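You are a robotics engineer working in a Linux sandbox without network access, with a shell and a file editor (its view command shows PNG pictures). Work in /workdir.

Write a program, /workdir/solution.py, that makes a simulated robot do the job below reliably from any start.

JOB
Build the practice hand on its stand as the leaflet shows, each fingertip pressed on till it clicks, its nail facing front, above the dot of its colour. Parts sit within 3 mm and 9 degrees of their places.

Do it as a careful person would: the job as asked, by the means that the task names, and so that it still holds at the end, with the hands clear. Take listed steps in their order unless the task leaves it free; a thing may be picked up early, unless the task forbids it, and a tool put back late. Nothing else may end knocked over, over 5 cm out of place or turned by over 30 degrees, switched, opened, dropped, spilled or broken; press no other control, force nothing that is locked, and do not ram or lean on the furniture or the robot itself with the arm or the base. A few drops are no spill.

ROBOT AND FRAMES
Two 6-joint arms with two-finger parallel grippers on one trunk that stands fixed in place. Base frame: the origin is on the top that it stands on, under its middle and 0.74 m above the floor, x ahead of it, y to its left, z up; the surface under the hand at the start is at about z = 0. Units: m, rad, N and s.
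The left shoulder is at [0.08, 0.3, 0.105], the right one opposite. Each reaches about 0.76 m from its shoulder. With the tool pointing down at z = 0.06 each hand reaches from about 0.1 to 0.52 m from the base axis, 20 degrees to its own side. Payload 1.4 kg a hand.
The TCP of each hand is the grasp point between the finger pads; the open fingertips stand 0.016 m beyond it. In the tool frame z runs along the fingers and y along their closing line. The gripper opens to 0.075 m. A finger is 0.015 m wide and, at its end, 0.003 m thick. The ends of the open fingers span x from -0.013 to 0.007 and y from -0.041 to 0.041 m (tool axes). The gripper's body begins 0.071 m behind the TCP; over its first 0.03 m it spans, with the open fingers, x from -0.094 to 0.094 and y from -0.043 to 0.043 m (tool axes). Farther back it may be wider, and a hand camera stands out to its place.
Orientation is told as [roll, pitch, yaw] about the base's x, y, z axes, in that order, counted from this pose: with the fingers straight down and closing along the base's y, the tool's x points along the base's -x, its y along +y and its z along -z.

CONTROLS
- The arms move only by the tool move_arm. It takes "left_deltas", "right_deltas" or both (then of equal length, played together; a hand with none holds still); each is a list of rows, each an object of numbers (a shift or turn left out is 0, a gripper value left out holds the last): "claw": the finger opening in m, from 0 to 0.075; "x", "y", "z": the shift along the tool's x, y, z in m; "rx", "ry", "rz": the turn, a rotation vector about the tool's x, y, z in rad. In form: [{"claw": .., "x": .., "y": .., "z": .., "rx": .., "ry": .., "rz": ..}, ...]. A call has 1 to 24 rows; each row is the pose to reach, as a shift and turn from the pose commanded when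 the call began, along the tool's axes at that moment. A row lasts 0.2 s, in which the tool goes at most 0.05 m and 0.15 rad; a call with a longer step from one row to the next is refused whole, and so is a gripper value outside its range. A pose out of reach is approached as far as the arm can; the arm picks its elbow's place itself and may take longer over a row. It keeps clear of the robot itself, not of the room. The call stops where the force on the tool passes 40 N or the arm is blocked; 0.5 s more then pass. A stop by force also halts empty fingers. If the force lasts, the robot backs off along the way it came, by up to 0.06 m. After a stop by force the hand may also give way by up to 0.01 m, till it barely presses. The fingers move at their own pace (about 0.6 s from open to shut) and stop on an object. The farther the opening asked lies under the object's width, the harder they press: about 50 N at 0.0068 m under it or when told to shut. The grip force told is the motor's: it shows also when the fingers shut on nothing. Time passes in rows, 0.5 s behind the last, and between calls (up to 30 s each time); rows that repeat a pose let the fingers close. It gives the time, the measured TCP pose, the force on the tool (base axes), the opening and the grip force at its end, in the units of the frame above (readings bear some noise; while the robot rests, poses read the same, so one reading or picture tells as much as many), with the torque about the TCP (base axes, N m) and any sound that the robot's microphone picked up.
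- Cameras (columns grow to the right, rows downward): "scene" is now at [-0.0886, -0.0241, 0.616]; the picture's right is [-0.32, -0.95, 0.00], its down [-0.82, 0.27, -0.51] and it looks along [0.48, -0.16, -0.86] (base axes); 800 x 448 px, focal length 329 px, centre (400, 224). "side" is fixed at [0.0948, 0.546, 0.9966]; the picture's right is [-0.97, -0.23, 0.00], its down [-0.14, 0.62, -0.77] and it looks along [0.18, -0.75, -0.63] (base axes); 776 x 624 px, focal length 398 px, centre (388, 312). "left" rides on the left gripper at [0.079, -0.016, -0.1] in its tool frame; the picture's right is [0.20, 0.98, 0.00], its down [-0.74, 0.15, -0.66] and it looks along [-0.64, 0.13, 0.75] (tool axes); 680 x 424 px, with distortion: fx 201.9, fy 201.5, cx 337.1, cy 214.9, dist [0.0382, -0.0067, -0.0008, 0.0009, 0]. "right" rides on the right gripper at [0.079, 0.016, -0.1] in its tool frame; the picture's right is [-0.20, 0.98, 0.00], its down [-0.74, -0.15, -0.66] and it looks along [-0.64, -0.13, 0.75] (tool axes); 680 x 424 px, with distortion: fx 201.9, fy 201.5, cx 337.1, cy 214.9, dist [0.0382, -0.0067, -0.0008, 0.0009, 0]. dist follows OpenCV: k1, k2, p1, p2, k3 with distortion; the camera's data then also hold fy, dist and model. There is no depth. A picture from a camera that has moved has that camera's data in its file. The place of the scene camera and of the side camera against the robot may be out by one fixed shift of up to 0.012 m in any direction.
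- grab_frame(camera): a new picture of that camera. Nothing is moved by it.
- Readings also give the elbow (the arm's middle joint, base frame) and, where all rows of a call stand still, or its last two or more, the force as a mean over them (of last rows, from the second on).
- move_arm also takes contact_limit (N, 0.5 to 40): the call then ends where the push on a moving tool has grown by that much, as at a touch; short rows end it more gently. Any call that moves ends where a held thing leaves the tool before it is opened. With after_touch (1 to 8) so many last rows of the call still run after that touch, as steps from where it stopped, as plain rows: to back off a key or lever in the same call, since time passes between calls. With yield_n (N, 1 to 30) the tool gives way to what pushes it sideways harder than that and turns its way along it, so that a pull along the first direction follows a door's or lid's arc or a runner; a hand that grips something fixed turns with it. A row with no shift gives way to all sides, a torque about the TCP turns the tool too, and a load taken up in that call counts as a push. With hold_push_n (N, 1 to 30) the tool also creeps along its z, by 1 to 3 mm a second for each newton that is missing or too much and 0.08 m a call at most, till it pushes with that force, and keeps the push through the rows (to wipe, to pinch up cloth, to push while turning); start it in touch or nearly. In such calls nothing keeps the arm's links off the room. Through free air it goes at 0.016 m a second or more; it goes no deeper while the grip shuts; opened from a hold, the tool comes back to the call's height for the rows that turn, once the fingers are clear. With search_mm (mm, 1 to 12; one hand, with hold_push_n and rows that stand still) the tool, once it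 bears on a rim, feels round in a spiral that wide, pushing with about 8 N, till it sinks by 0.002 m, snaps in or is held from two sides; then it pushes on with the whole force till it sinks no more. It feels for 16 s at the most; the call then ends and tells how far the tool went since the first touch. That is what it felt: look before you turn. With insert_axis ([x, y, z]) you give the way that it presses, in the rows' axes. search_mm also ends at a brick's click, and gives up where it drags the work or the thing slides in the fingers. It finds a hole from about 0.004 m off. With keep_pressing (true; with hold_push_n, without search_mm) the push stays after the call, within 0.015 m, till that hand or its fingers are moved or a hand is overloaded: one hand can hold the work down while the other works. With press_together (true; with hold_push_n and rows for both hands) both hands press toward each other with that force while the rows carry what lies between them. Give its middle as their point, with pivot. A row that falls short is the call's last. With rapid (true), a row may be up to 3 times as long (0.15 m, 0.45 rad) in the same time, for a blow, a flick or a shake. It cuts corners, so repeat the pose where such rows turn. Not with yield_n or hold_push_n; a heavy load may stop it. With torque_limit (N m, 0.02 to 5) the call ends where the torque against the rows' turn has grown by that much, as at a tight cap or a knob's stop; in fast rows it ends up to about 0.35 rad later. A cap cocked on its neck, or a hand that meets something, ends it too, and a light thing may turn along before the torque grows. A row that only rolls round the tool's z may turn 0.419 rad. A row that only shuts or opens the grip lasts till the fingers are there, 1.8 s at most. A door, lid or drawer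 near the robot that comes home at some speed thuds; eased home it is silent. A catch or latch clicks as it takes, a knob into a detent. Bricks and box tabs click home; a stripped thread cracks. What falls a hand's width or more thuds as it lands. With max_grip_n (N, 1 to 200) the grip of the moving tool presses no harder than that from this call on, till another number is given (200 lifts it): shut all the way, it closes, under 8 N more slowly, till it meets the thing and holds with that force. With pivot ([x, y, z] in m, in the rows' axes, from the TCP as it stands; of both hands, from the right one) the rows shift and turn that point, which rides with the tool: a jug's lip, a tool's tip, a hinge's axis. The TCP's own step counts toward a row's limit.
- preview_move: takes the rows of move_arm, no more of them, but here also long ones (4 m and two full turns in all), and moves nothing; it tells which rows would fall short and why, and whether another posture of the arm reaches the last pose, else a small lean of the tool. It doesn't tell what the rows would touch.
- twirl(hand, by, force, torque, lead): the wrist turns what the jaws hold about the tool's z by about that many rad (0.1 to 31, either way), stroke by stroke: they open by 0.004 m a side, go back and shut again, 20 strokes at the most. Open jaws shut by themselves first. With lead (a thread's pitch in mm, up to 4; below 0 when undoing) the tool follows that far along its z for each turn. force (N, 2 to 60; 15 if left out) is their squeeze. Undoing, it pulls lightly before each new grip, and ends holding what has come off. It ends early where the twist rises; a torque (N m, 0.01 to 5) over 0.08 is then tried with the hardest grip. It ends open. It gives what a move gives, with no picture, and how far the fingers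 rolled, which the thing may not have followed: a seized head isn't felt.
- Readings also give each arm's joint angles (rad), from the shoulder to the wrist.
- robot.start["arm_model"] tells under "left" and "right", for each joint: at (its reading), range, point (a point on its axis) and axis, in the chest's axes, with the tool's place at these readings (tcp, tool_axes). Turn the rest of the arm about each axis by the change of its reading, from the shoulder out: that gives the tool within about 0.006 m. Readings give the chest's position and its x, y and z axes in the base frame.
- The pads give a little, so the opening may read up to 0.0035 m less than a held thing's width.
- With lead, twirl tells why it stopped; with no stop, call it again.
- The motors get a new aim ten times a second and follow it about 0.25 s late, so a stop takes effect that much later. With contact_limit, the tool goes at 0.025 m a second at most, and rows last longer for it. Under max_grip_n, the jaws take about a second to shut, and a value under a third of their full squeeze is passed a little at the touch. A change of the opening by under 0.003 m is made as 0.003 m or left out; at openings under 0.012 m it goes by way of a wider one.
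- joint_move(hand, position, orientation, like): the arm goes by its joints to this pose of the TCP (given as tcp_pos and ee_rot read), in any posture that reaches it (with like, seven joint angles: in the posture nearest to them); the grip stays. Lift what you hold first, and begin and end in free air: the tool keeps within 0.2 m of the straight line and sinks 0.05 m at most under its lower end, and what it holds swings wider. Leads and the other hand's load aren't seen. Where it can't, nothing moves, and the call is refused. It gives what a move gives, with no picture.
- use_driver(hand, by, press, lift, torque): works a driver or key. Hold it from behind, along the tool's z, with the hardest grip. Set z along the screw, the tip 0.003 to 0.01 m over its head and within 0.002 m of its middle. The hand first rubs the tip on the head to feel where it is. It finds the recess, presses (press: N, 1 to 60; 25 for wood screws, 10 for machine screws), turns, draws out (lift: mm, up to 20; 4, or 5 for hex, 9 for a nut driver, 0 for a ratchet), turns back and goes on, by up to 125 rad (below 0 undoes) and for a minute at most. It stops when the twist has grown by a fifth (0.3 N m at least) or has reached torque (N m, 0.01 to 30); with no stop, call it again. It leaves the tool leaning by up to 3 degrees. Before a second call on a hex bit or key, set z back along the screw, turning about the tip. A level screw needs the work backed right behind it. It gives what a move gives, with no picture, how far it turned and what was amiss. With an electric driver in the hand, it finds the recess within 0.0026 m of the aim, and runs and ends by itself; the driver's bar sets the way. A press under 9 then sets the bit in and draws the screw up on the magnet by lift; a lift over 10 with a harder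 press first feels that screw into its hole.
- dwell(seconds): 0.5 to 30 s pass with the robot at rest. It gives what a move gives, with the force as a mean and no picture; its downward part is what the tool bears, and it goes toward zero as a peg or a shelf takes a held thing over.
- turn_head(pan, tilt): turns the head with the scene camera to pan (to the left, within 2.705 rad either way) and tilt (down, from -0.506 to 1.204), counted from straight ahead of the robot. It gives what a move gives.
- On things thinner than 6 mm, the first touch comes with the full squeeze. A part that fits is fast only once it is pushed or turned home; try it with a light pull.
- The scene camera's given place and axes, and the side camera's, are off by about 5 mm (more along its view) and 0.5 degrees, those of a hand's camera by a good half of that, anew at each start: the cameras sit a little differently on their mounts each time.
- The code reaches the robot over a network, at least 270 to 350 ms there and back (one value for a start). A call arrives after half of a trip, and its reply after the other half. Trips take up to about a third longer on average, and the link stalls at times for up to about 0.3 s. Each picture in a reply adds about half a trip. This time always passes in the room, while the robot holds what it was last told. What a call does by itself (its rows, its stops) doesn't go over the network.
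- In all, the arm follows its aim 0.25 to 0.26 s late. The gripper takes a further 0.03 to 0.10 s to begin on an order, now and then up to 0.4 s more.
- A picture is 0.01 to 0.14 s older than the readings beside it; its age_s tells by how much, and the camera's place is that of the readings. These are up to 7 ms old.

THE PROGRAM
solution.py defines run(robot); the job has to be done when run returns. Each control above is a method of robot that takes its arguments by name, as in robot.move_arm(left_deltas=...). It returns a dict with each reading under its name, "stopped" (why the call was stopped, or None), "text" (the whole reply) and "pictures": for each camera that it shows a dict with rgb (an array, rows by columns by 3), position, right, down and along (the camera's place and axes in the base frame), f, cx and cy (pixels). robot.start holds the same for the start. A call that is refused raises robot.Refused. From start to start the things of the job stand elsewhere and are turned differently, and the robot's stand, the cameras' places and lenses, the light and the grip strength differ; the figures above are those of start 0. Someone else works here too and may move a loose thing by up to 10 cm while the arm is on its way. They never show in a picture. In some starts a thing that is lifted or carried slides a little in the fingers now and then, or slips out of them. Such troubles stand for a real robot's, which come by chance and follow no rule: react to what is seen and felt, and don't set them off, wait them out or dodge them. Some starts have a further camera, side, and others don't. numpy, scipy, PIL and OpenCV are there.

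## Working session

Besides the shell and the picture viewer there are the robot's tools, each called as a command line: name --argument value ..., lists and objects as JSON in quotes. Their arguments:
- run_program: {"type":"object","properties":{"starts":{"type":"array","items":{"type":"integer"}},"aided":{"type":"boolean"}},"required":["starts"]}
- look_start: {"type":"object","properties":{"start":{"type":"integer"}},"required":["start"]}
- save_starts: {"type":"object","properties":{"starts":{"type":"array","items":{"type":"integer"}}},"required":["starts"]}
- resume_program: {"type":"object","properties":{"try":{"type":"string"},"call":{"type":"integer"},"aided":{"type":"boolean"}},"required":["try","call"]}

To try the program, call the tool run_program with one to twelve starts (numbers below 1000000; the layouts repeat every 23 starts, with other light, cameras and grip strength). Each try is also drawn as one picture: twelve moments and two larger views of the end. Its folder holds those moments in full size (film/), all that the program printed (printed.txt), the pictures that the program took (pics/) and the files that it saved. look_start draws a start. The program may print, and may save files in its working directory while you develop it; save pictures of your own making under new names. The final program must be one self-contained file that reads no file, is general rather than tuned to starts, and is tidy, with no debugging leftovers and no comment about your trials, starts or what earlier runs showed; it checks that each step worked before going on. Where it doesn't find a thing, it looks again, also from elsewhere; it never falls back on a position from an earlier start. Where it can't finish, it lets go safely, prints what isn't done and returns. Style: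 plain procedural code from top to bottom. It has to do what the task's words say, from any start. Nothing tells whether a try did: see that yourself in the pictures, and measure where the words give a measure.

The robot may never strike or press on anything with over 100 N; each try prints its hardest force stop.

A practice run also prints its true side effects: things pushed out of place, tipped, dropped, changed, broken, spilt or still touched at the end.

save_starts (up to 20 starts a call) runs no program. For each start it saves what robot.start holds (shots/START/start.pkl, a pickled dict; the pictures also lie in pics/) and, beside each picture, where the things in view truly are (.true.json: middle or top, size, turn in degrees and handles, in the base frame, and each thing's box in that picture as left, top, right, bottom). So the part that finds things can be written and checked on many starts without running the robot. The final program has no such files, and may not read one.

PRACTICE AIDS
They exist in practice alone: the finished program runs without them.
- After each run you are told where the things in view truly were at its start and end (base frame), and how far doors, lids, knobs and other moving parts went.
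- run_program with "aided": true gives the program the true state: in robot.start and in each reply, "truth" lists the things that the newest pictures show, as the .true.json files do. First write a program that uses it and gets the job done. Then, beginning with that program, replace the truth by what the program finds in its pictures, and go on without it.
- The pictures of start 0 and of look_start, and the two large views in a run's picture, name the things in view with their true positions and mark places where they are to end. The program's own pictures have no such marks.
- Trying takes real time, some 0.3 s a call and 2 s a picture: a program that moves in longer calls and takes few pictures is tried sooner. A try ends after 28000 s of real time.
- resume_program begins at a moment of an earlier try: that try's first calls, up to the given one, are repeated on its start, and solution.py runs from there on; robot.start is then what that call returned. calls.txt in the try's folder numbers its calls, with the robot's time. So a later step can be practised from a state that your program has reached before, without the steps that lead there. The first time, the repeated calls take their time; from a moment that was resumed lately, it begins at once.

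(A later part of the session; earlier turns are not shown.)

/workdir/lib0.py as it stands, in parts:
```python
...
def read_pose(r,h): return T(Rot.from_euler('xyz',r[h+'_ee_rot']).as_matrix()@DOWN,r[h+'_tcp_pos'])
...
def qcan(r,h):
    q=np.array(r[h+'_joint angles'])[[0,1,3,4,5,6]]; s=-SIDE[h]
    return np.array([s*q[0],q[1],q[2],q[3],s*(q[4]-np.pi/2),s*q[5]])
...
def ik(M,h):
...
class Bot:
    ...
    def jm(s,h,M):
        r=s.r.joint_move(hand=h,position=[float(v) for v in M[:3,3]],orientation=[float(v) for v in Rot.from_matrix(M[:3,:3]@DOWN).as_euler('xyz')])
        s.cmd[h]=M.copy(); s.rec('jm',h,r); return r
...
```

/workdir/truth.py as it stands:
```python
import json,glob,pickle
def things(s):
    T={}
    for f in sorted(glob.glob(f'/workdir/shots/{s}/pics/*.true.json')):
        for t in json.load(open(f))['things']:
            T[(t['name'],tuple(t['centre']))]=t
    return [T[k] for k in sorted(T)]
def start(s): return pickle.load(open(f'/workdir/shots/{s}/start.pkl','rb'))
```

```bash
cd /workdir; ls runs/006_start0/pics | head -12; python3 - <<'E'
from lib0 import *
np.set_printoptions(precision=3,suppress=True,linewidth=200)
L=pickle.load(open('runs/006_start0/log.pkl','rb'))
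P=[l for l in L if l['kind']=='pic']
tg={'tips':[0.268,-0.496,0.03],'fingers':[0.367,-0.5,0.055],'stand':[0.213,-0.192,0.024],'palm':[0.377,0.112,0.065],'wrist':[0.19,0.1,0.035]}
from collections import defaultdict
G=defaultdict(list)
for i,l in enumerate(P):
    p=l['pic']; im=p['rgb'][:,:,::-1].copy()
    d=np.array(tg[l['tag']])-p['position']; u=p['cx']+p['f']*(d@p['right'])/(d@p['along']); v=p['cy']+p['f']*(d@p['down'])/(d@p['along'])
    c=cv2.getRectSubPix(im,(260,180),(float(np.clip(u,130,550)),float(np.clip(v,90,334))))
    c=cv2.resize(c[::-1,::-1],None,fx=2.5,fy=2.5,interpolation=cv2.INTER_CUBIC); cv2.putText(c,str(i),(5,25),0,0.8,(0,0,255),2)
    G[l['tag']].append(c)
    h=l['cam']
    if i%3==0: print(i,(qcan(l['r'],h)-ik(l['cmd'][h],h)),(read_pose(l['r'],h)[:3,3]-l['cmd'][h][:3,3])*1000)
for k,a in G.items():
    while len(a)%3: a.append(a[0]*0)
    cv2.imwrite(f'v/{k}.png',np.vstack([np.hstack(a[i:i+3]) for i in range(0,len(a),3)]))
E
```

```text
000_left.json
000_left.png
000_right.json
000_right.png
000_scene.json
000_scene.png
000_side.json
000_side.png
004_right.json
004_right.png
009_right.json
009_right.png
0 [-0.006  0.019 -0.016  0.023  0.012  0.017] [-3.052 -2.676 -3.226]
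3 [-0.006  0.019 -0.02   0.026 -0.018 -0.014] [ 0.285  0.807 -1.409]
6 [-0.008 -0.017 -0.013 -0.022 -0.016 -0.017] [ 6.458 -2.649  5.92 ]
9 [-0.002 -0.029  0.026 -0.017 -0.023 -0.014] [0.437 3.11  4.436]
12 [ 0.004  0.024 -0.023  0.032  0.011 -0.012] [-1.324 -0.35  -4.697]
15 [-0.004 -0.028  0.023 -0.025 -0.019 -0.015] [1.626 0.658 5.543]
18 [-0.004 -0.022  0.023 -0.025 -0.018 -0.011] [-0.936  0.641  0.728]
21 [ 0.013  0.026 -0.029  0.013 -0.03  -0.032] [-0.181  9.246  1.37 ]
24 [-0.003 -0.018  0.032 -0.023 -0.016 -0.012] [-2.045  1.647 -3.187]
27 [ 0.007 -0.014 -0.008 -0.023 -0.015  0.015] [9.477 4.223 7.335]
30 [-0.009 -0.012  0.009 -0.01   0.001 -0.015] [-3.028 -1.915  2.183]
33 [-0.012  0.015 -0.014  0.02  -0.024 -0.016] [-0.104  0.383 -0.444]
36 [-0.013  0.013 -0.014  0.019 -0.025 -0.017] [-0.815  0.387 -1.548]
```

View /workdir/v/tips.png

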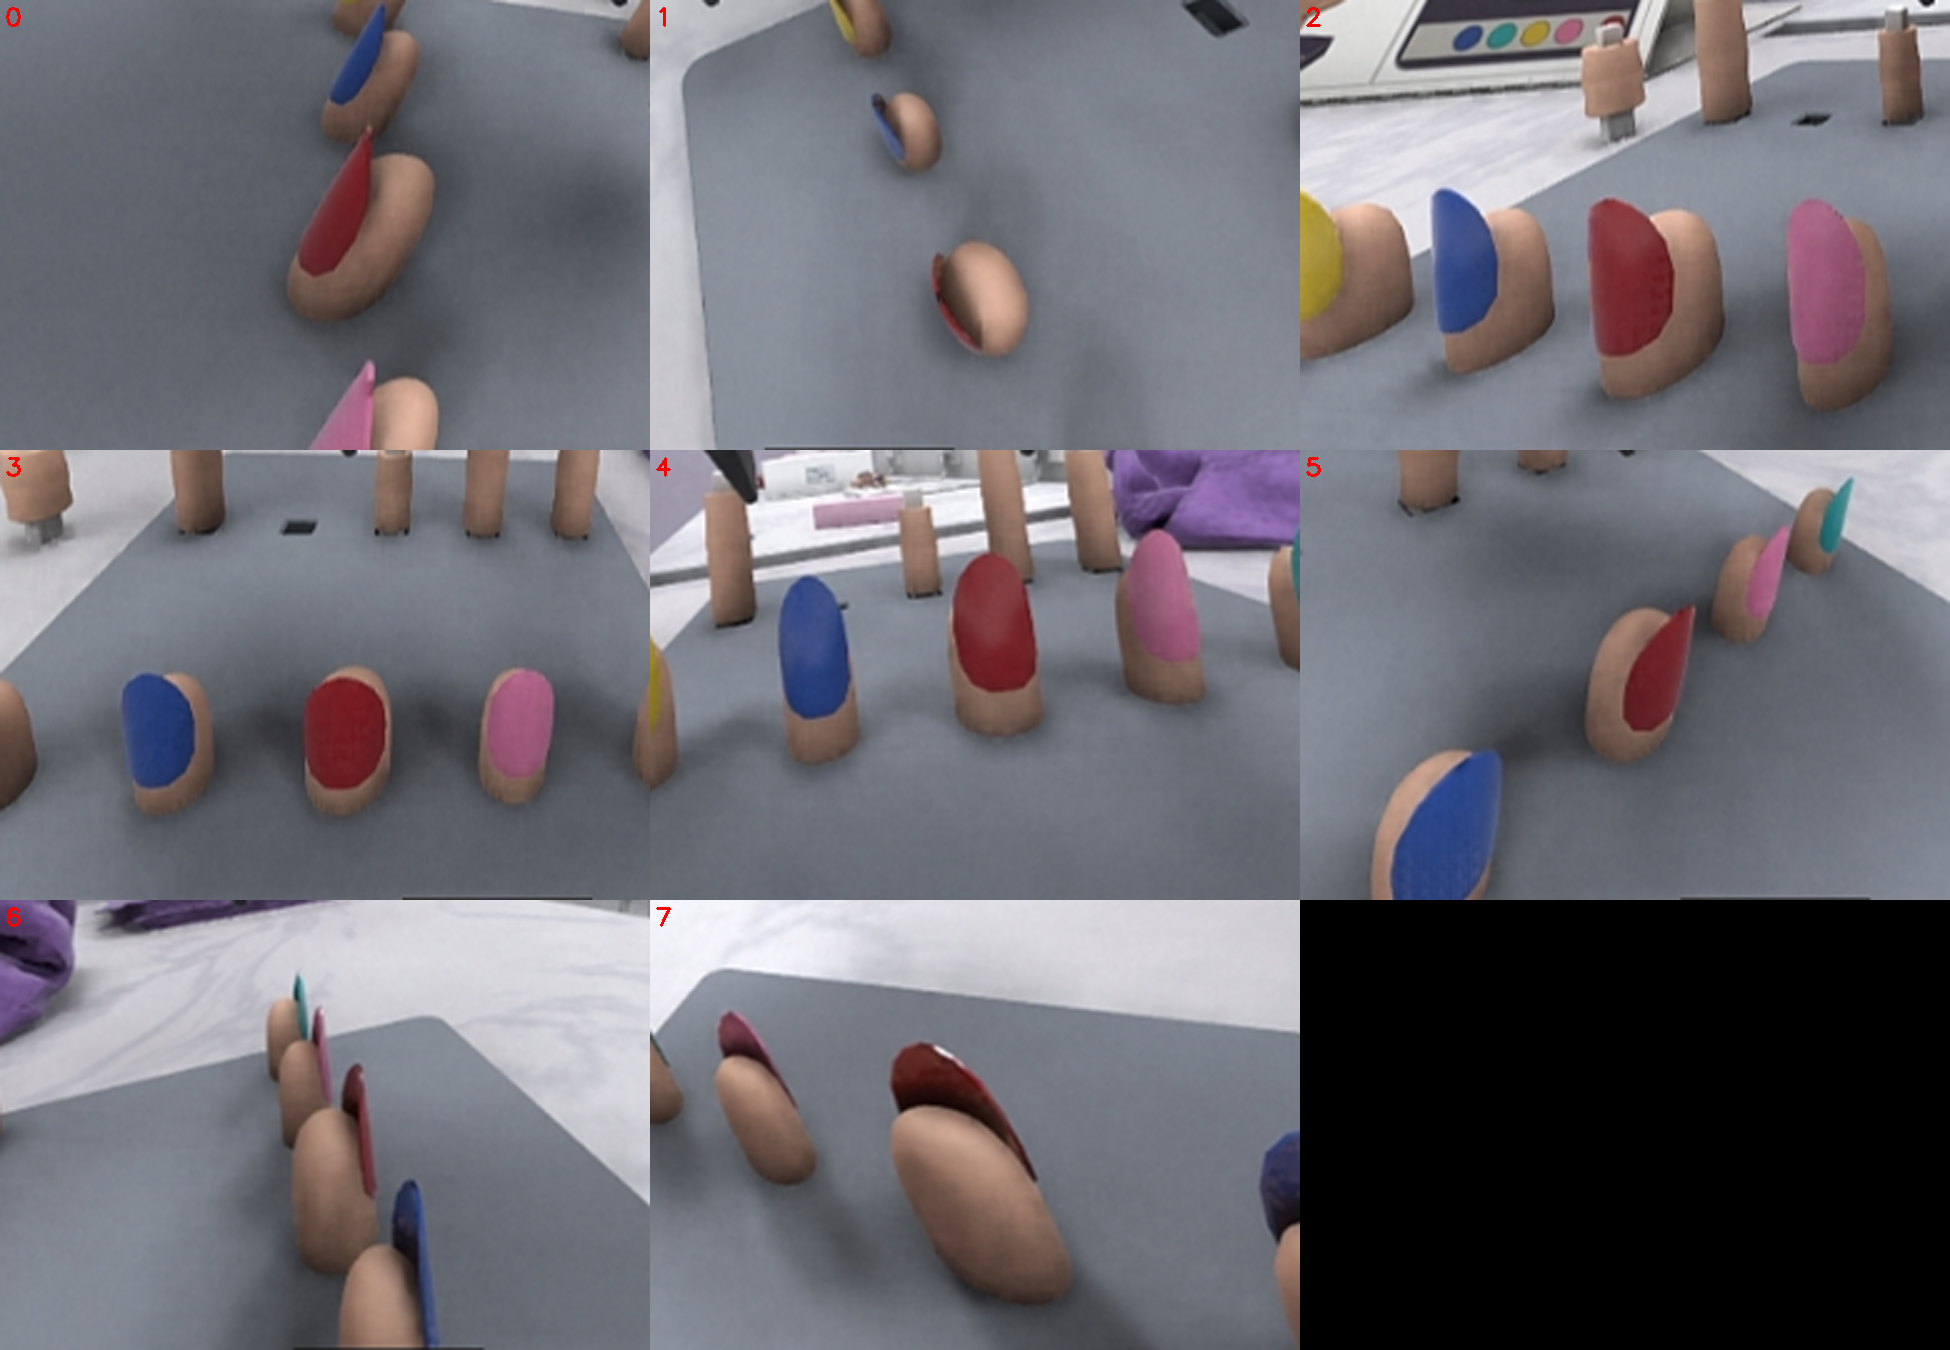

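View /workdir/v/palm.png

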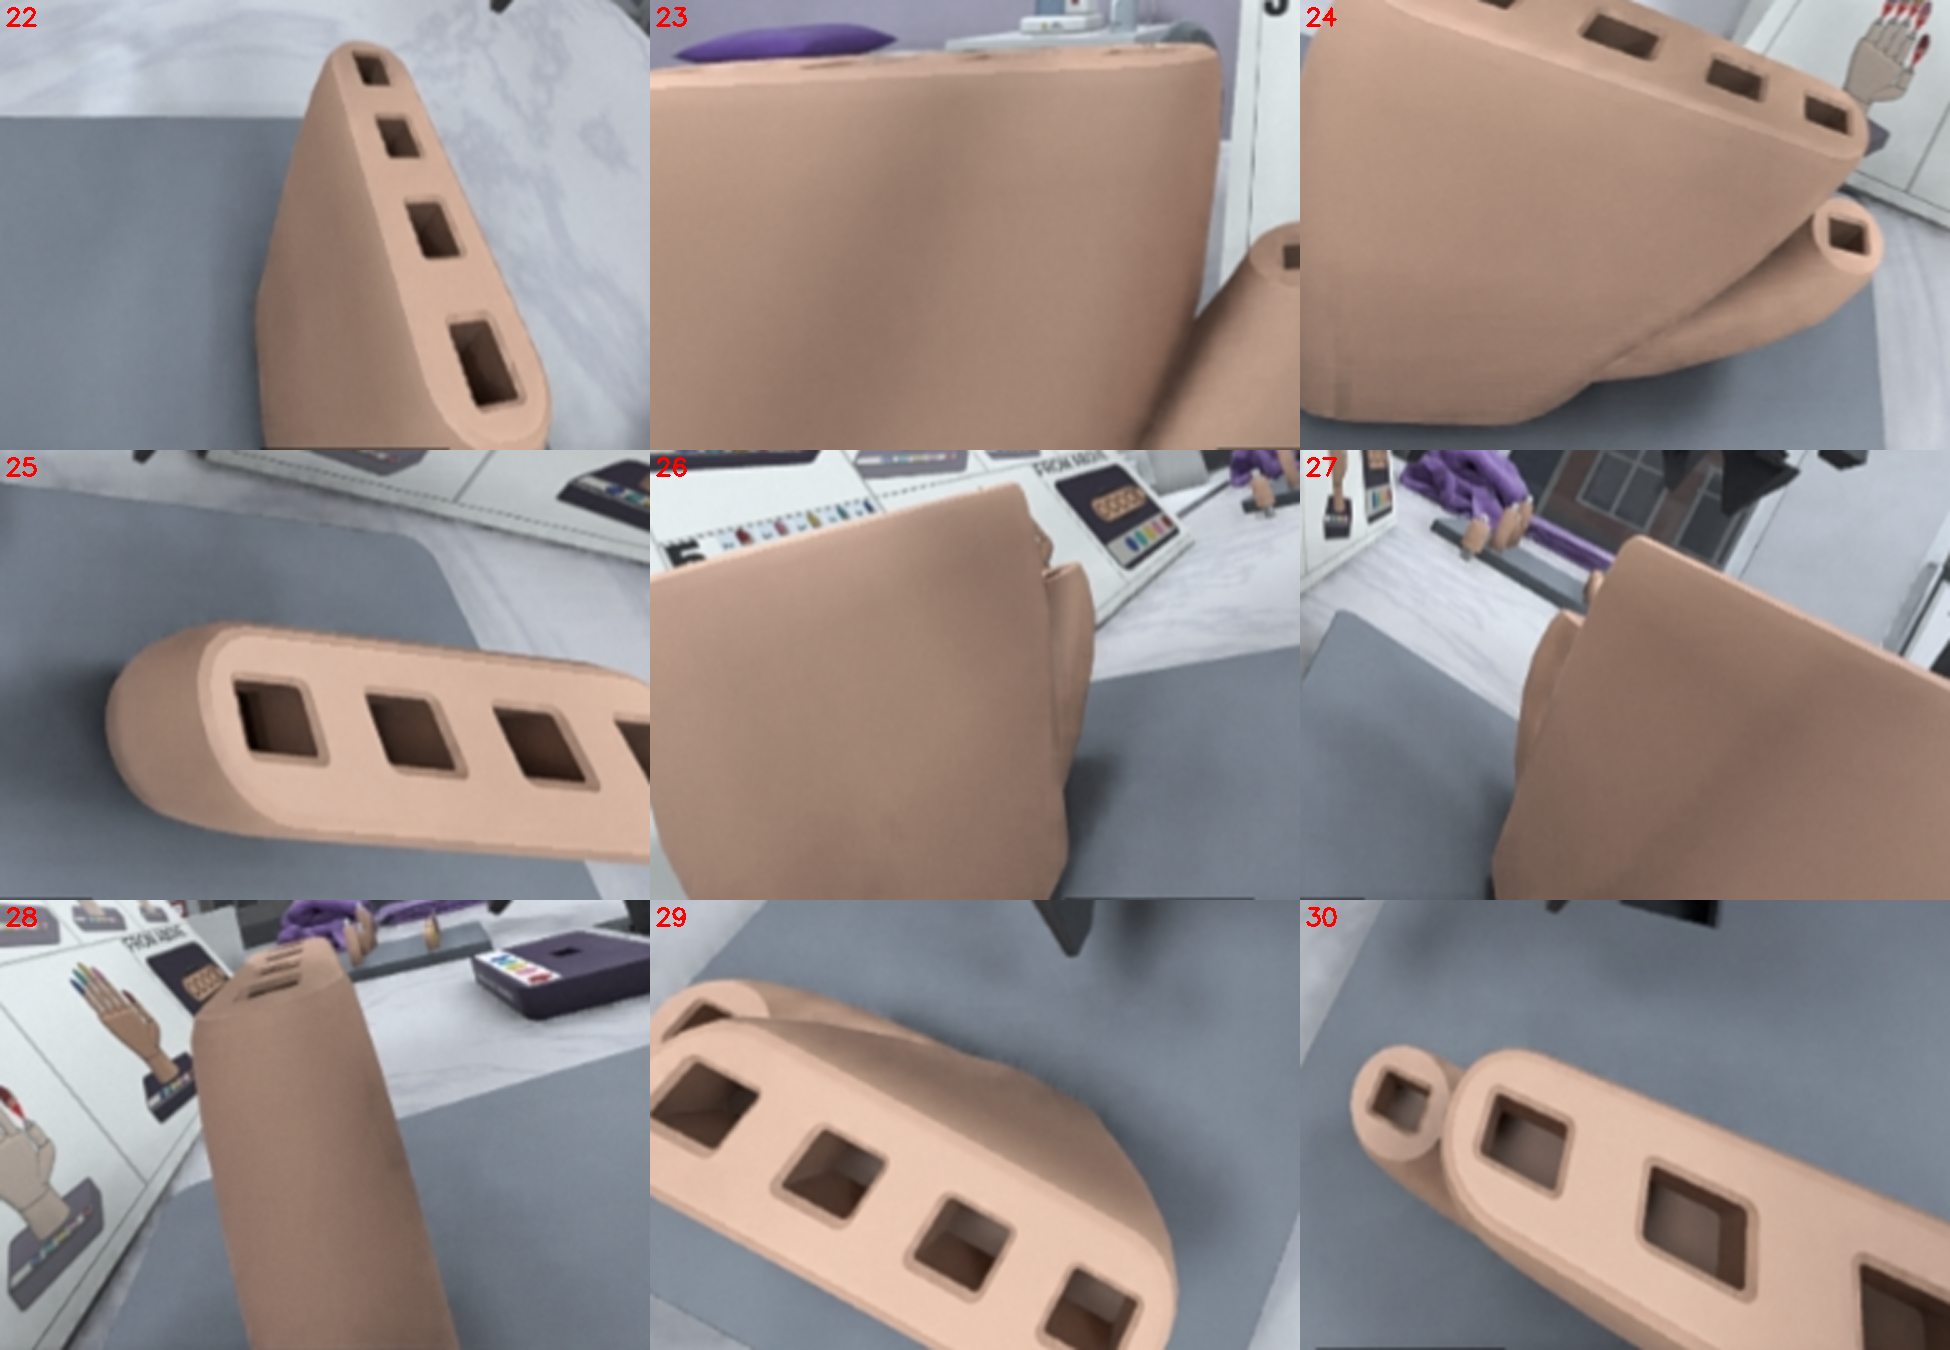

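```bash
cd /workdir; python3 - <<'E'
import cv2,numpy as np
a=cv2.imread('v/fingers.png'); cv2.imwrite('v/a.png',cv2.resize(a,None,fx=.8,fy=.8,interpolation=cv2.INTER_AREA))
a=np.vstack([cv2.imread('v/stand.png'),cv2.imread('v/wrist.png')[:900]]); cv2.imwrite('v/b.png',cv2.resize(a,None,fx=.7,fy=.7,interpolation=cv2.INTER_AREA))
E
```

```text
(no output)
```

View /workdir/v/a.png

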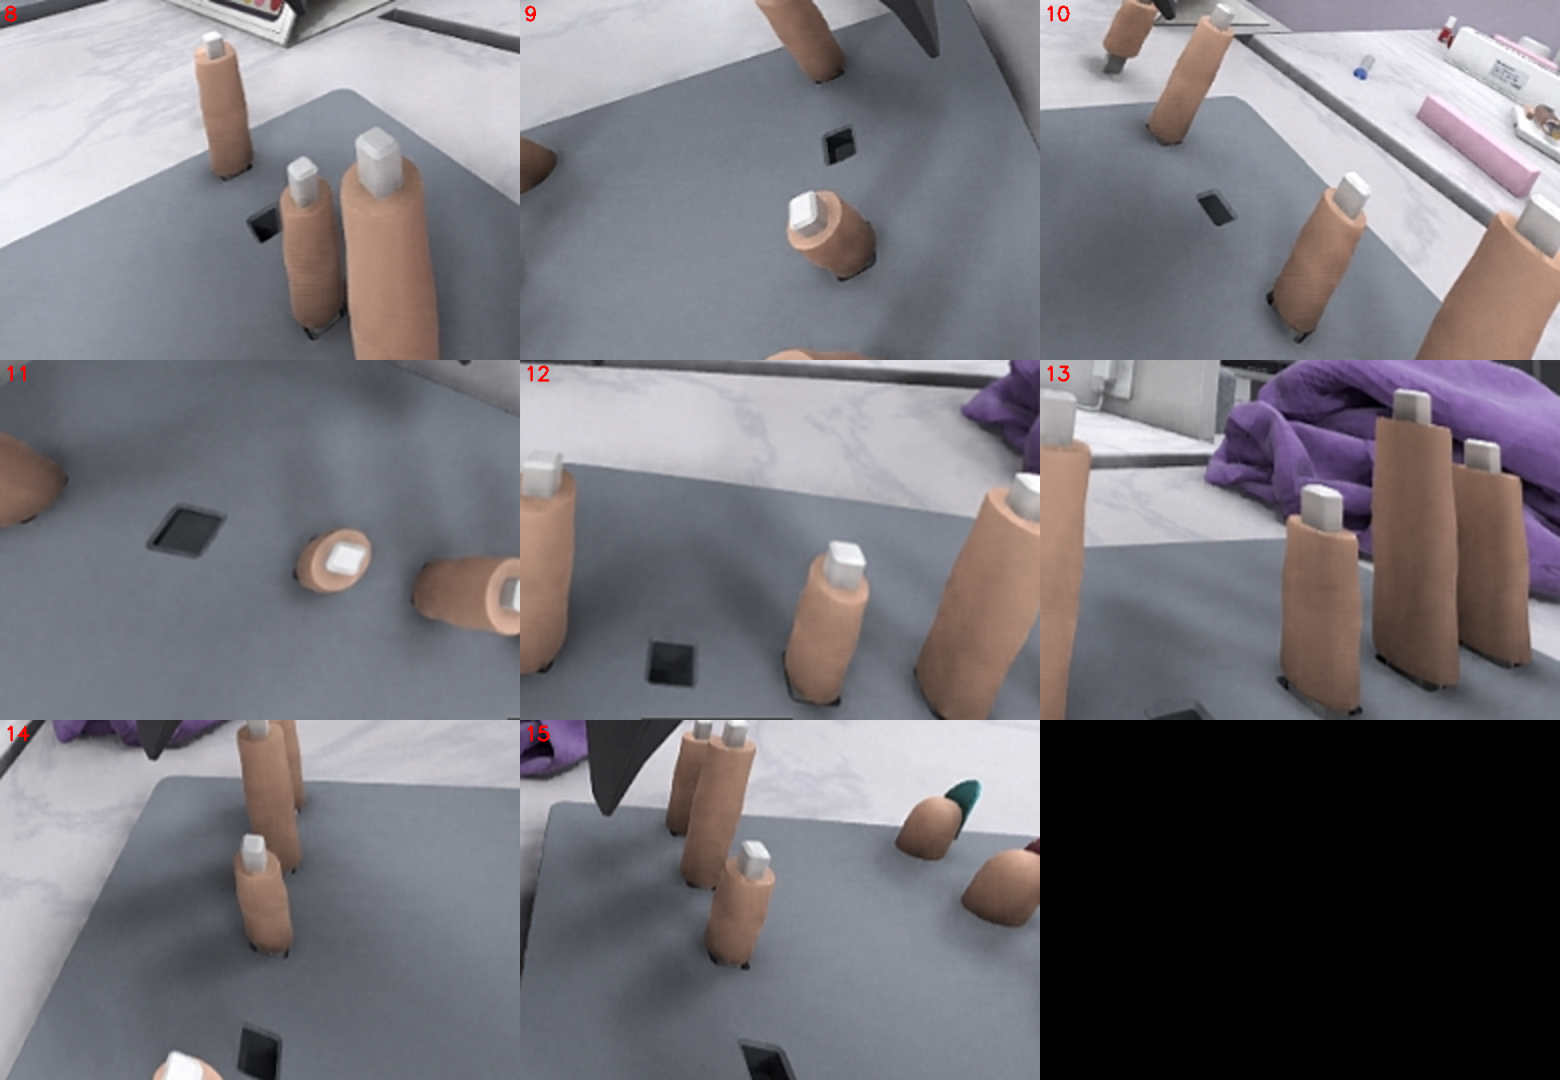

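View /workdir/v/b.png

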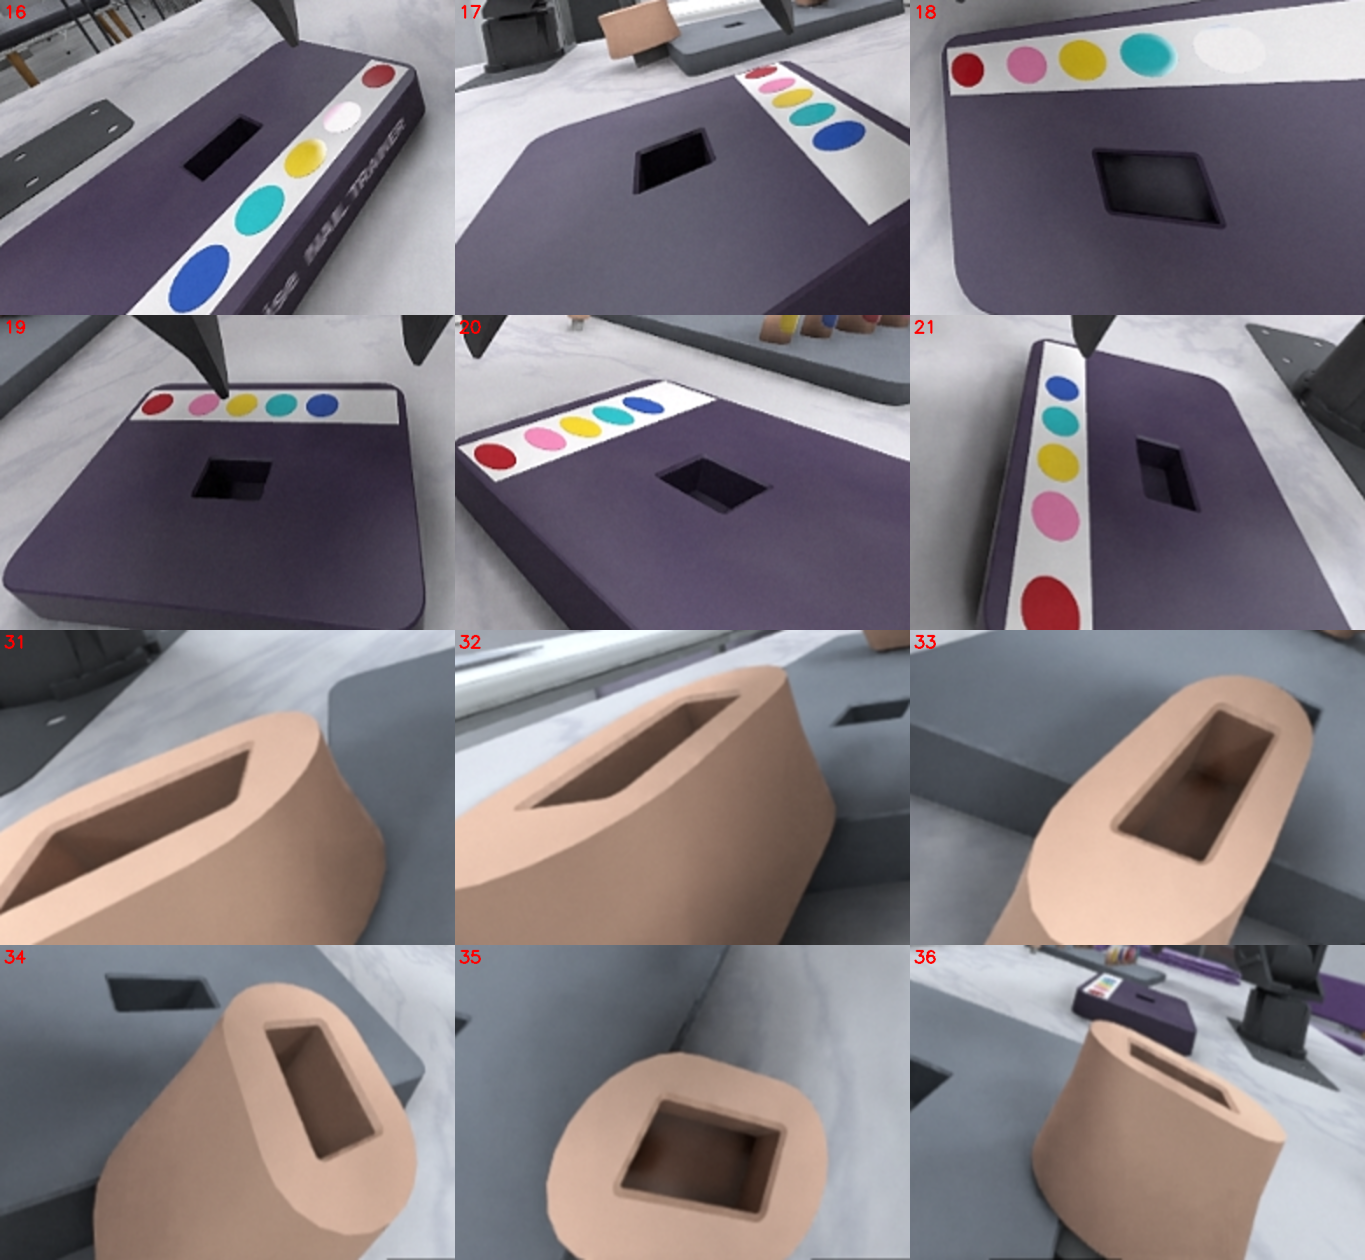

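```bash
cd /workdir; python3 - <<'E'
from lib0 import *
from truth import *
L=pickle.load(open('runs/006_start0/log.pkl','rb'))
P=[l for l in L if l['kind']=='pic']
ims=[P[i]['pic']['rgb'][:,:,::-1] for i in (1,9,18,25)]+[start(s)['pictures']['right']['rgb'][:,:,::-1] for s in (1,2,9,14,21)]
cv2.imwrite('v/a.png',cv2.resize(np.vstack([np.hstack(ims[i:i+3]) for i in (0,3,6)]),None,fx=.8,fy=.8,interpolation=cv2.INTER_AREA))
for l in P[::3]:
    im=l['pic']['rgb'].reshape(-1,3).astype(float); g=im.mean(1); m=(g>np.percentile(g,75))&(im.max(1)-im.min(1)<0.15*g)
    print(l['cam'],np.median(im[m],0),np.percentile(g,[5,50,95]).round(),im.mean().round())
for s in range(0,23,2):
    im=start(s)['pictures']['right']['rgb'][:180].reshape(-1,3).astype(float); print(s,np.median(im,0))
E
```

```text
right [208. 209. 214.] [ 39. 127. 222.] 133.0
right [203. 203. 209.] [ 39. 125. 216.] 130.0
right [201. 200. 208.] [ 37. 119. 216.] 125.0
right [206. 206. 212.] [ 40. 148. 216.] 144.0
right [210. 209. 214.] [ 39. 125. 227.] 132.0
right [205. 205. 212.] [ 40. 136. 220.] 135.0
right [188. 188. 194.] [ 32. 131. 208.] 122.0
right [208. 207. 213.] [ 41. 134. 224.] 130.0
left [211. 217. 225.] [ 46. 124. 231.] 131.0
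left [198. 203. 213.] [ 41. 132. 218.] 135.0
left [197. 202. 210.] [ 37. 131. 210.] 129.0
left [208. 214. 223.] [ 43. 136. 226.] 136.0
left [185. 190. 199.] [ 36. 119. 215.] 120.0
0 [195. 193. 200.]
2 [193. 181. 179.]
4 [183. 165. 157.]
6 [194. 191. 190.]
8 [182. 180. 176.]
10 [156. 147. 134.]
12 [210. 198. 193.]
14 [151. 149. 149.]
16 [181. 174. 166.]
18 [178. 175. 169.]
20 [195. 190. 189.]
22 [199. 188. 182.]
```

View /workdir/v/a.png

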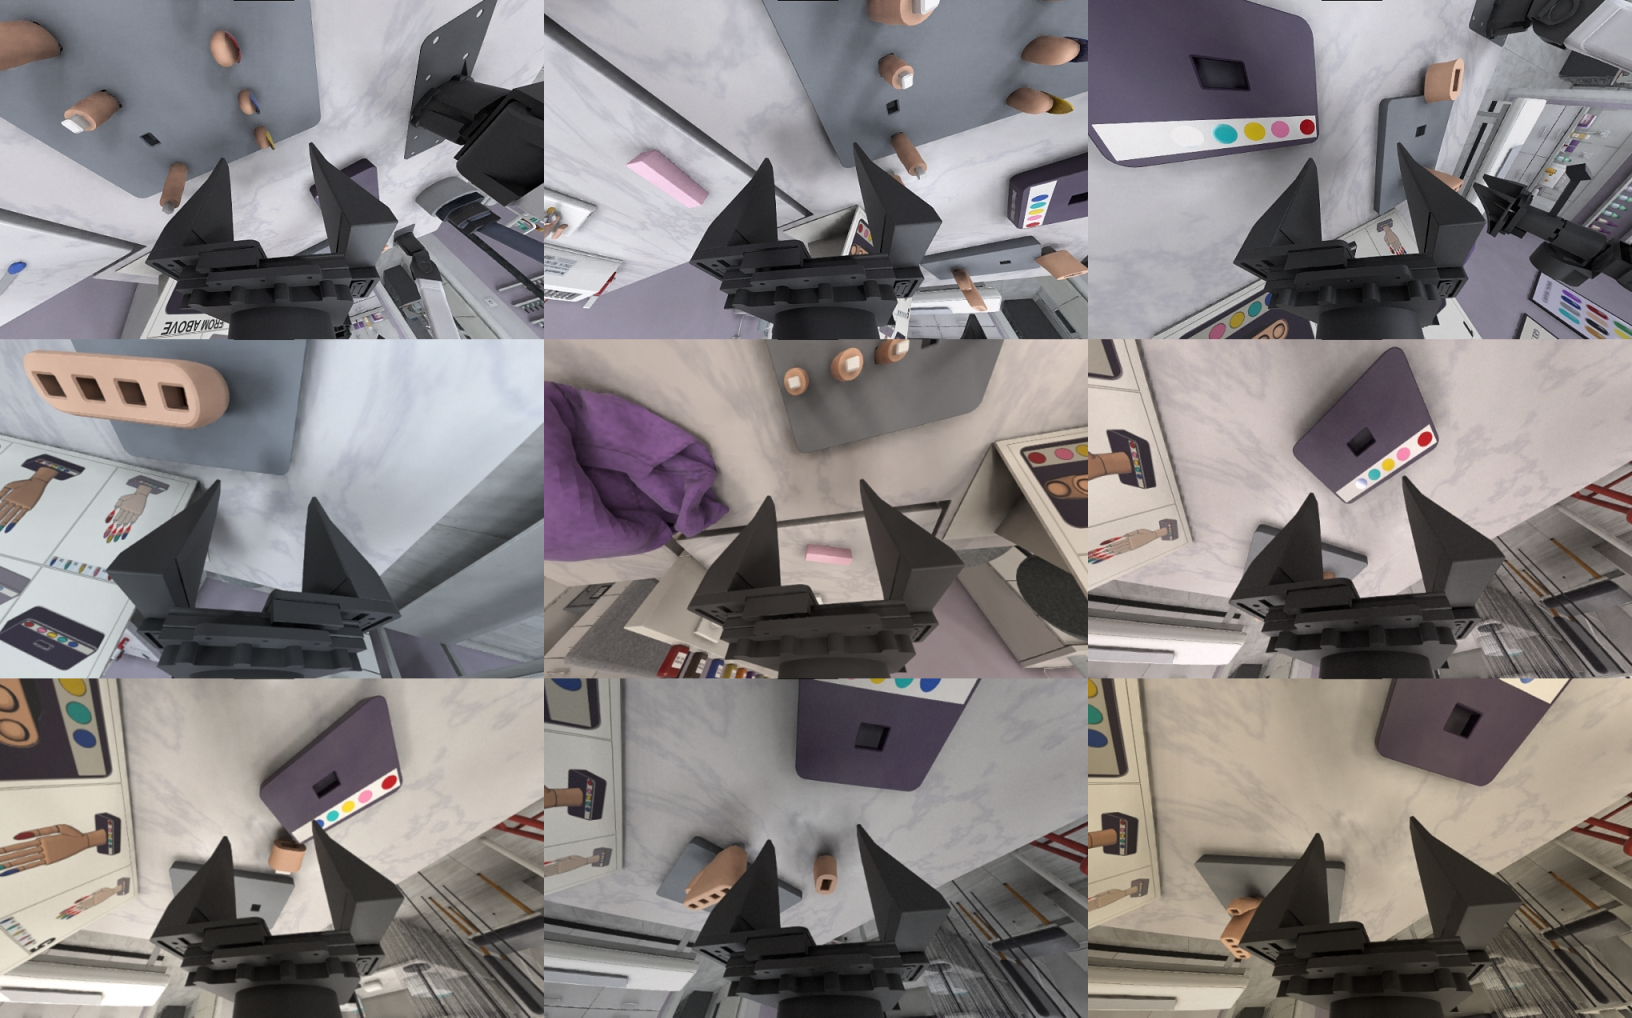

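```bash
mkdir -p /workdir/src; cd /workdir; cat > src/a_math.py <<'E'
"""Build the practice hand on its stand."""
import cv2
import numpy as np
from scipy.spatial import ConvexHull
from scipy.spatial.transform import Rotation

MM = 0.001
DEG = np.pi / 180
EX, EY, EZ = np.eye(3)


# ---------------------------------------------------------------- poses

def turn(v):
    return cv2.Rodrigues(np.array(v, float))[0]


def turn_vector(R):
    return Rotation.from_matrix(R).as_rotvec()


def pose(R=None, p=(0, 0, 0)):
    T = np.eye(4)
    if R is not None:
        T[:3, :3] = R
    T[:3, 3] = p
    return T


def shift(x, y, z):
    return pose(p=(x, y, z))


def spin(axis, angle):
    return pose(turn(axis * angle))


def inverse(T):
    return pose(T[:3, :3].T, -T[:3, :3].T @ T[:3, 3])


def carry(T, points):
    return points @ T[:3, :3].T + T[:3, 3]


def nudged(T, d):
    """T shifted by d[:3] and turned by d[3:], both in its own axes."""
    return T @ pose(turn(d[3:]), d[:3])


def offset(A, B):
    """The nudge that takes pose A to pose B."""
    D = inverse(A) @ B
    return np.r_[D[:3, 3], turn_vector(D[:3, :3])]


def moved(T, v):
    return pose(T[:3, :3], T[:3, 3] + v)


def norm(v):
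    return np.linalg.norm(v, axis=-1)


def unit(v):
    return v / np.maximum(norm(v), 1e-12)[..., None]
E
cat > src/c_sight.py <<'E'


# ---------------------------------------------------------------- solids

def ring(z, a, b, ra=None, rb=None, x=0.0, y=0.0, n=6):
    """A rectangle of half sides a, b with corners rounded by ra, rb (mm), at height z."""
    ra = a if ra is None else ra
    rb = min(b, b if ra == a else ra) if rb is None else rb
    t = np.concatenate([np.linspace(k, k + 1, n + 1) for k in range(4)]) * np.pi / 2
    sx = np.repeat([1, -1, -1, 1], n + 1)
    sy = np.repeat([1, 1, -1, -1], n + 1)
    return np.c_[x + sx * (a - ra) + ra * np.cos(t), y + sy * (b - rb) + rb * np.sin(t), z + 0 * t] * MM


def solid(pieces, marks=()):
    """Convex pieces (colour, points) and flat marks (colour, colour around it, closed outline)."""
    corners, planes, first, edges, faces, colours = [], [], [], [], [], []
    for colour, points in pieces:
        hull = ConvexHull(points)
        _, keep, face = np.unique(hull.equations.round(5), axis=0, return_index=True, return_inverse=True)
        face = face.ravel() + sum(map(len, planes))
        first.append(sum(map(len, planes)))
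        planes.append(hull.equations[keep])
        for k in range(3):
            other = hull.neighbors[:, k]
            real = face < face[other]
            edges.append(np.delete(hull.simplices, k, 1)[real] + sum(map(len, corners)))
            faces.append(np.c_[face, face[other]][real])
            colours += [(colour, -1)] * real.sum()
        corners.append(points)
    bulk = np.vstack(corners)
    planes = np.vstack(planes)
    faces = np.vstack(faces)
    normals = [planes[faces]]
    for colour, around, line in marks:
        up = unit(np.cross(line - line.mean(0), np.roll(line, -1, 0) - line.mean(0)).sum(0))
        k = np.arange(len(line))
        edges.append(np.c_[k, np.roll(k, -1)] + sum(map(len, corners)))
        normals.append(np.tile(np.r_[up, -up @ line[0]], (len(line), 2, 1)))
        colours += [(colour, around)] * len(line)
        corners.append(line)
    centre = (bulk.min(0) + bulk.max(0)) / 2
    return dict(corners=np.vstack(corners), bulk=bulk, planes=planes, first=np.array(first), edges=np.vstack(edges),
                sides=np.concatenate(normals), edge_colours=np.array(colours), colours=np.array([c for c, _ in pieces]),
                centre=centre, radius=norm(bulk - centre).max())


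def cast(shape, eye, rays):
    """Depth at which each ray from eye enters the shape (inf if it misses) and the colour met there."""
    depth, colour = np.full(len(rays), np.inf), np.full(len(rays), -1)
    to = shape['centre'] - eye
    near = np.flatnonzero(norm(np.cross(unit(rays), to)) < shape['radius'])
    if len(near):
        planes = shape['planes'].astype(np.float32)
        slope = rays[near].astype(np.float32) @ planes[:, :3].T
        t = -(planes[:, :3] @ eye + planes[:, 3]).astype(np.float32) / np.where(slope == 0, np.float32(1e-12), slope)
        enter = np.maximum.reduceat(np.where(slope < 0, t, -np.inf), shape['first'], 1)
        leave = np.minimum.reduceat(np.where(slope >= 0, t, np.inf), shape['first'], 1)
        enter = np.where((enter < leave) & (enter > 0), enter, np.inf)
        depth[near], colour[near] = enter.min(1), shape['colours'][enter.argmin(1)]
    return depth, colour


def cast_all(placed, rays):
    """Depth, colour and number of the nearest of the placed shapes (shape, pose in the camera's frame)."""
    depth, colour, owner = np.full(len(rays), np.inf), np.full(len(rays), -1), np.full(len(rays), -1)
    for k, (shape, T) in enumerate(placed):
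        d, c = cast(shape, -T[:3, :3].T @ T[:3, 3], rays @ T[:3, :3])
        nearer = d < depth
        depth[nearer], colour[nearer], owner[nearer] = d[nearer], c[nearer], k
    return depth, colour, owner


def pixels(view, points):
    return points[..., :2] / np.maximum(points[..., 2:], 1e-6) * view['f'] + view['centre']


def rays_at(view, uv):
    return np.concatenate([(uv - view['centre']) / view['f'], np.ones(uv.shape[:-1] + (1,))], -1)


def in_picture(view, uv, border=0):
    h, w = view['valid'].shape
    u, v = np.rint(np.clip(uv, -1, 9999)).astype(int).T
    inside = (u >= 0) & (u < w) & (v >= 0) & (v < h)
    return inside & (view['valid'][v.clip(0, h - 1), u.clip(0, w - 1)] > border)


def outline(view, placed, k, spacing=3.0):
    """Points on the visible outline and marks of placed shape k, with what lies on either side of them."""
    shape, T = placed[k]
    eye = -T[:3, :3].T @ T[:3, 3]
    facing = shape['sides'][..., :3] @ eye + shape['sides'][..., 3] > 0
    mark = shape['edge_colours'][:, 1] >= 0
    chosen = np.flatnonzero(np.where(mark, facing[:, 0], facing[:, 0] != facing[:, 1]))
    a, b = shape['corners'][shape['edges'][chosen].T]
    middle = (a + b) / 2 - eye
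    length = np.cumsum(norm(np.cross(b - a, unit(middle))) / np.maximum(norm(middle), 0.04)) * view['f'].mean()
    at = np.arange(spacing / 2, length[-1], spacing) if len(length) else np.zeros(0)
    e = np.searchsorted(length, at)
    start = np.r_[0, length][e]
    part = (at - start) / (length[e] - start)
    local = a[e] + part[:, None] * (b - a)[e]
    point = carry(T, local)
    uv = pixels(view, point)
    keep = (point[:, 2] > 0.02) & in_picture(view, uv, 4)
    e, part, local, point, uv = e[keep], part[keep], local[keep], point[keep], uv[keep]
    along, edge = unit((b - a)[e]), chosen[e]
    sides = shape['sides'][edge, :, :3]
    outward = np.where(mark[edge, None], np.cross(along, sides[:, 0]), sides.sum(1))
    tangent = unit(pixels(view, carry(T, local + 1e-4 * along)) - uv)
    normal = np.c_[tangent[:, 1], -tangent[:, 0]]
    normal *= np.sign(((pixels(view, carry(T, local + 1e-4 * outward)) - uv) * normal).sum(1))[:, None]
    inner, outer = shape['edge_colours'][edge].T
    depth, colour, owner = cast_all(placed, rays_at(view, np.vstack([uv - normal, uv + 2.5 * normal])))
    n = len(uv)
    own = (owner[:n] == k) & ((colour[:n] == inner) | mark[edge]) & (depth[:n] > point[:, 2] - np.where(mark[edge], 0.004, 0.02))
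    free = np.where(mark[edge], (owner[n:] == k) & (depth[n:] > point[:, 2] - 0.006) | (depth[n:] > point[:, 2]),
                    (colour[n:] != inner) & ((depth[n:] > point[:, 2] - 0.002) | (owner[n:] == k)))
    keep = own & free
    found = dict(local=local, uv=uv, normal=normal, inner=inner, outer=np.where(mark[edge], outer, colour[n:]), edge=edge, part=part)
    return {key: value[keep] for key, value in found.items()}


def sample(image, uv):
    uv = uv.astype(np.float32)
    flat = uv.reshape(-1, 2)
    flat = np.pad(flat, ((0, -len(flat) % 1024 + 1024), (0, 0))).reshape(-1, 1024, 2)
    got = cv2.remap(image, flat, None, cv2.INTER_LINEAR, borderMode=cv2.BORDER_REPLICATE)
    return got.reshape((-1,) + image.shape[2:])[:uv.size // 2].reshape(uv.shape[:-1] + image.shape[2:])


def edge_profiles(view, line, reach):
    """For each outline point, the steps of colour along its normal: their places (px) and how well they suit."""
    steps = np.arange(-reach - 3, reach + 3.25, 0.5)
    uv = line['uv'][:, None] + steps[:, None] * line['normal'][:, None]
    aside = line['normal'][:, None, ::-1] * [0.8, -0.8]
    colour = sum(sample(view['rgb'], uv + k * aside) for k in (-1, 0, 1)) / 3
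    like = np.zeros(uv.shape[:2], np.float32)
    for c in np.unique(line['inner']):
        like[line['inner'] == c] = sample(view['like'][c], uv[line['inner'] == c])
    inner, outer = (like[:, :-12] + like[:, 2:-10]) / 2, (like[:, 10:-2] + like[:, 12:]) / 2
    change = unit(colour[:, 10:-2] - colour[:, 2:-10])
    slope = colour[:, 2:] - colour[:, :-2]
    before, here, after = [(slope[:, k:slope.shape[1] - 10 + k] * change).sum(-1) for k in (4, 5, 6)]
    strength = norm(slope)
    peak = (strength[:, 5:-5] >= strength[:, 4:-6]) & (strength[:, 5:-5] > strength[:, 6:-4])
    fine = np.clip((after - before) / np.maximum(2 * (2 * here - before - after), 1e-6), -1, 1)
    suit = peak * np.clip(inner - outer, 0, 1) * np.clip(here / 0.04, 0, 1)
    best = np.argsort(-suit, 1)[:, :3]
    return np.take_along_axis(steps[6:-6] + 0.5 * fine, best, 1), np.take_along_axis(suit, best, 1)


def pixel_slopes(view, T, line):
    """How far each outline point moves along its normal (px) as its shape, at T in the camera, is nudged."""
    point = carry(T, line['local'])
    nf = line['normal'] * view['f']
    g = np.c_[nf, -(nf * point[:, :2]).sum(1) / point[:, 2]] / point[:, 2:]
    own = g @ T[:3, :3]
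    return np.c_[own, np.cross(line['local'], own)], -np.c_[g, np.cross(point, g)]
E
cat > shapes0.py <<'E'
SKIN,GREY,PURPLE,WHITE,DARK,RED,PINK,YELLOW,TEAL,BLUE,HOLE,STEEL=range(12)
NAILS={'red':RED,'pink':PINK,'yellow':YELLOW,'teal':TEAL,'blue':BLUE}
PAR=dict(st_a=75,st_b=55,st_r=10,st_c=0.8,st_z0=0.5,st_hx=0.,st_hy=0.,st_ha=14.5,st_hb=8.5,strip_y=-39,strip_a=72,strip_b=12,dot_y=-39,dot_r=7.5,dot0=62,dot1=33,dot2=11,dot3=-11,dot4=-33,
 fh_a=100,fh_b=120,fh_r=10,fh_c=0.8,fh_z0=0.5,fh_ha=6.,fh_hb=6.,ph_ha=15.,ph_hb=9.,ph_y0=50.,ph_y1=-55.,ph_x=0.)
def plate(a,b,r,c,h,z0): return np.vstack([ring(-h+z0,a,b,r),ring(-c,a,b,r),ring(0,a-c,b-c,r-c)])
def rect(z,a,b,x=0.,y=0.,r=0.3): return ring(z,a,b,r,r,x,y,n=1)
def geo(name,p):
    if name=='stand':
        return [(PURPLE,plate(p['st_a'],p['st_b'],p['st_r'],p['st_c'],24,p['st_z0']))],[(DARK,PURPLE,rect(0,p['st_ha'],p['st_hb'],p['st_hx'],p['st_hy'])),(WHITE,PURPLE,rect(0,p['strip_a'],p['strip_b'],0,p['strip_y']))]+[(RED+i,WHITE,ring(0,p['dot_r'],p['dot_r'],x=p['dot%d'%i],y=p['dot_y'])) for i in range(5)]
    if name=='finger holder':
        return [(GREY,plate(p['fh_a'],p['fh_b'],p['fh_r'],p['fh_c'],16,p['fh_z0']))],[(DARK,GREY,rect(0,p['fh_ha'],p['fh_hb'],-39,50))]
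    if name=='palm holder':
        return [(GREY,plate(p['fh_a'],p['fh_b'],p['fh_r'],p['fh_c'],20,p['fh_z0']))],[(DARK,GREY,rect(0,p['ph_ha'],p['ph_hb'],p['ph_x'],p['ph_y1']))]
E
cat > dev.py <<'E'
import glob,pickle,sys,time,json
for _f in ['src/a_math.py','src/c_sight.py','shapes0.py']: exec(compile(open('/workdir/'+_f).read(),_f,'exec'))
np.set_printoptions(precision=3,suppress=True,linewidth=200)
E
python3 - <<'E'
from dev import *
L=pickle.load(open('runs/006_start0/log.pkl','rb'))
P=[l for l in L if l['kind']=='pic']
def show(i,pts,w):
    im=P[i]['pic']['rgb'].astype(float)
    for n,(x,y) in pts.items():
        c=im[y-1:y+2,x-1:x+2].mean((0,1))/w; print(n,c,np.log([c[0]/c[1],c[2]/c[1],c[1]]))
# colour clusters
for cam,w in (('right',[205,205,211]),('left',[200,205,214])):
    X=np.vstack([l['pic']['rgb'][8:220:3,::3].reshape(-1,3) for l in P if l['cam']==cam]).astype(np.float32)+4; X/=np.array(w)+4
    F=np.log(np.c_[X[:,0]/X[:,1],X[:,2]/X[:,1],X[:,1]]).astype(np.float32)
    img=np.zeros((500,1000,3),np.uint8)
    for f,c in zip(F,X):
        cc=(np.clip(c[::-1]*200,0,255)).tolist()
        img[int(np.clip(250-f[1]*200,0,499)),int(np.clip(200+f[0]*200,0,499))]=cc
        img[int(np.clip(100-f[2]*130,0,499)),int(np.clip(700+f[0]*200,500,999))]=cc
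    cv2.imwrite(f'v/{cam}.png',img)
cv2.imwrite('v/a.png',np.vstack([cv2.imread('v/right.png'),cv2.imread('v/left.png')]))
E
```

```text
(no output)
```

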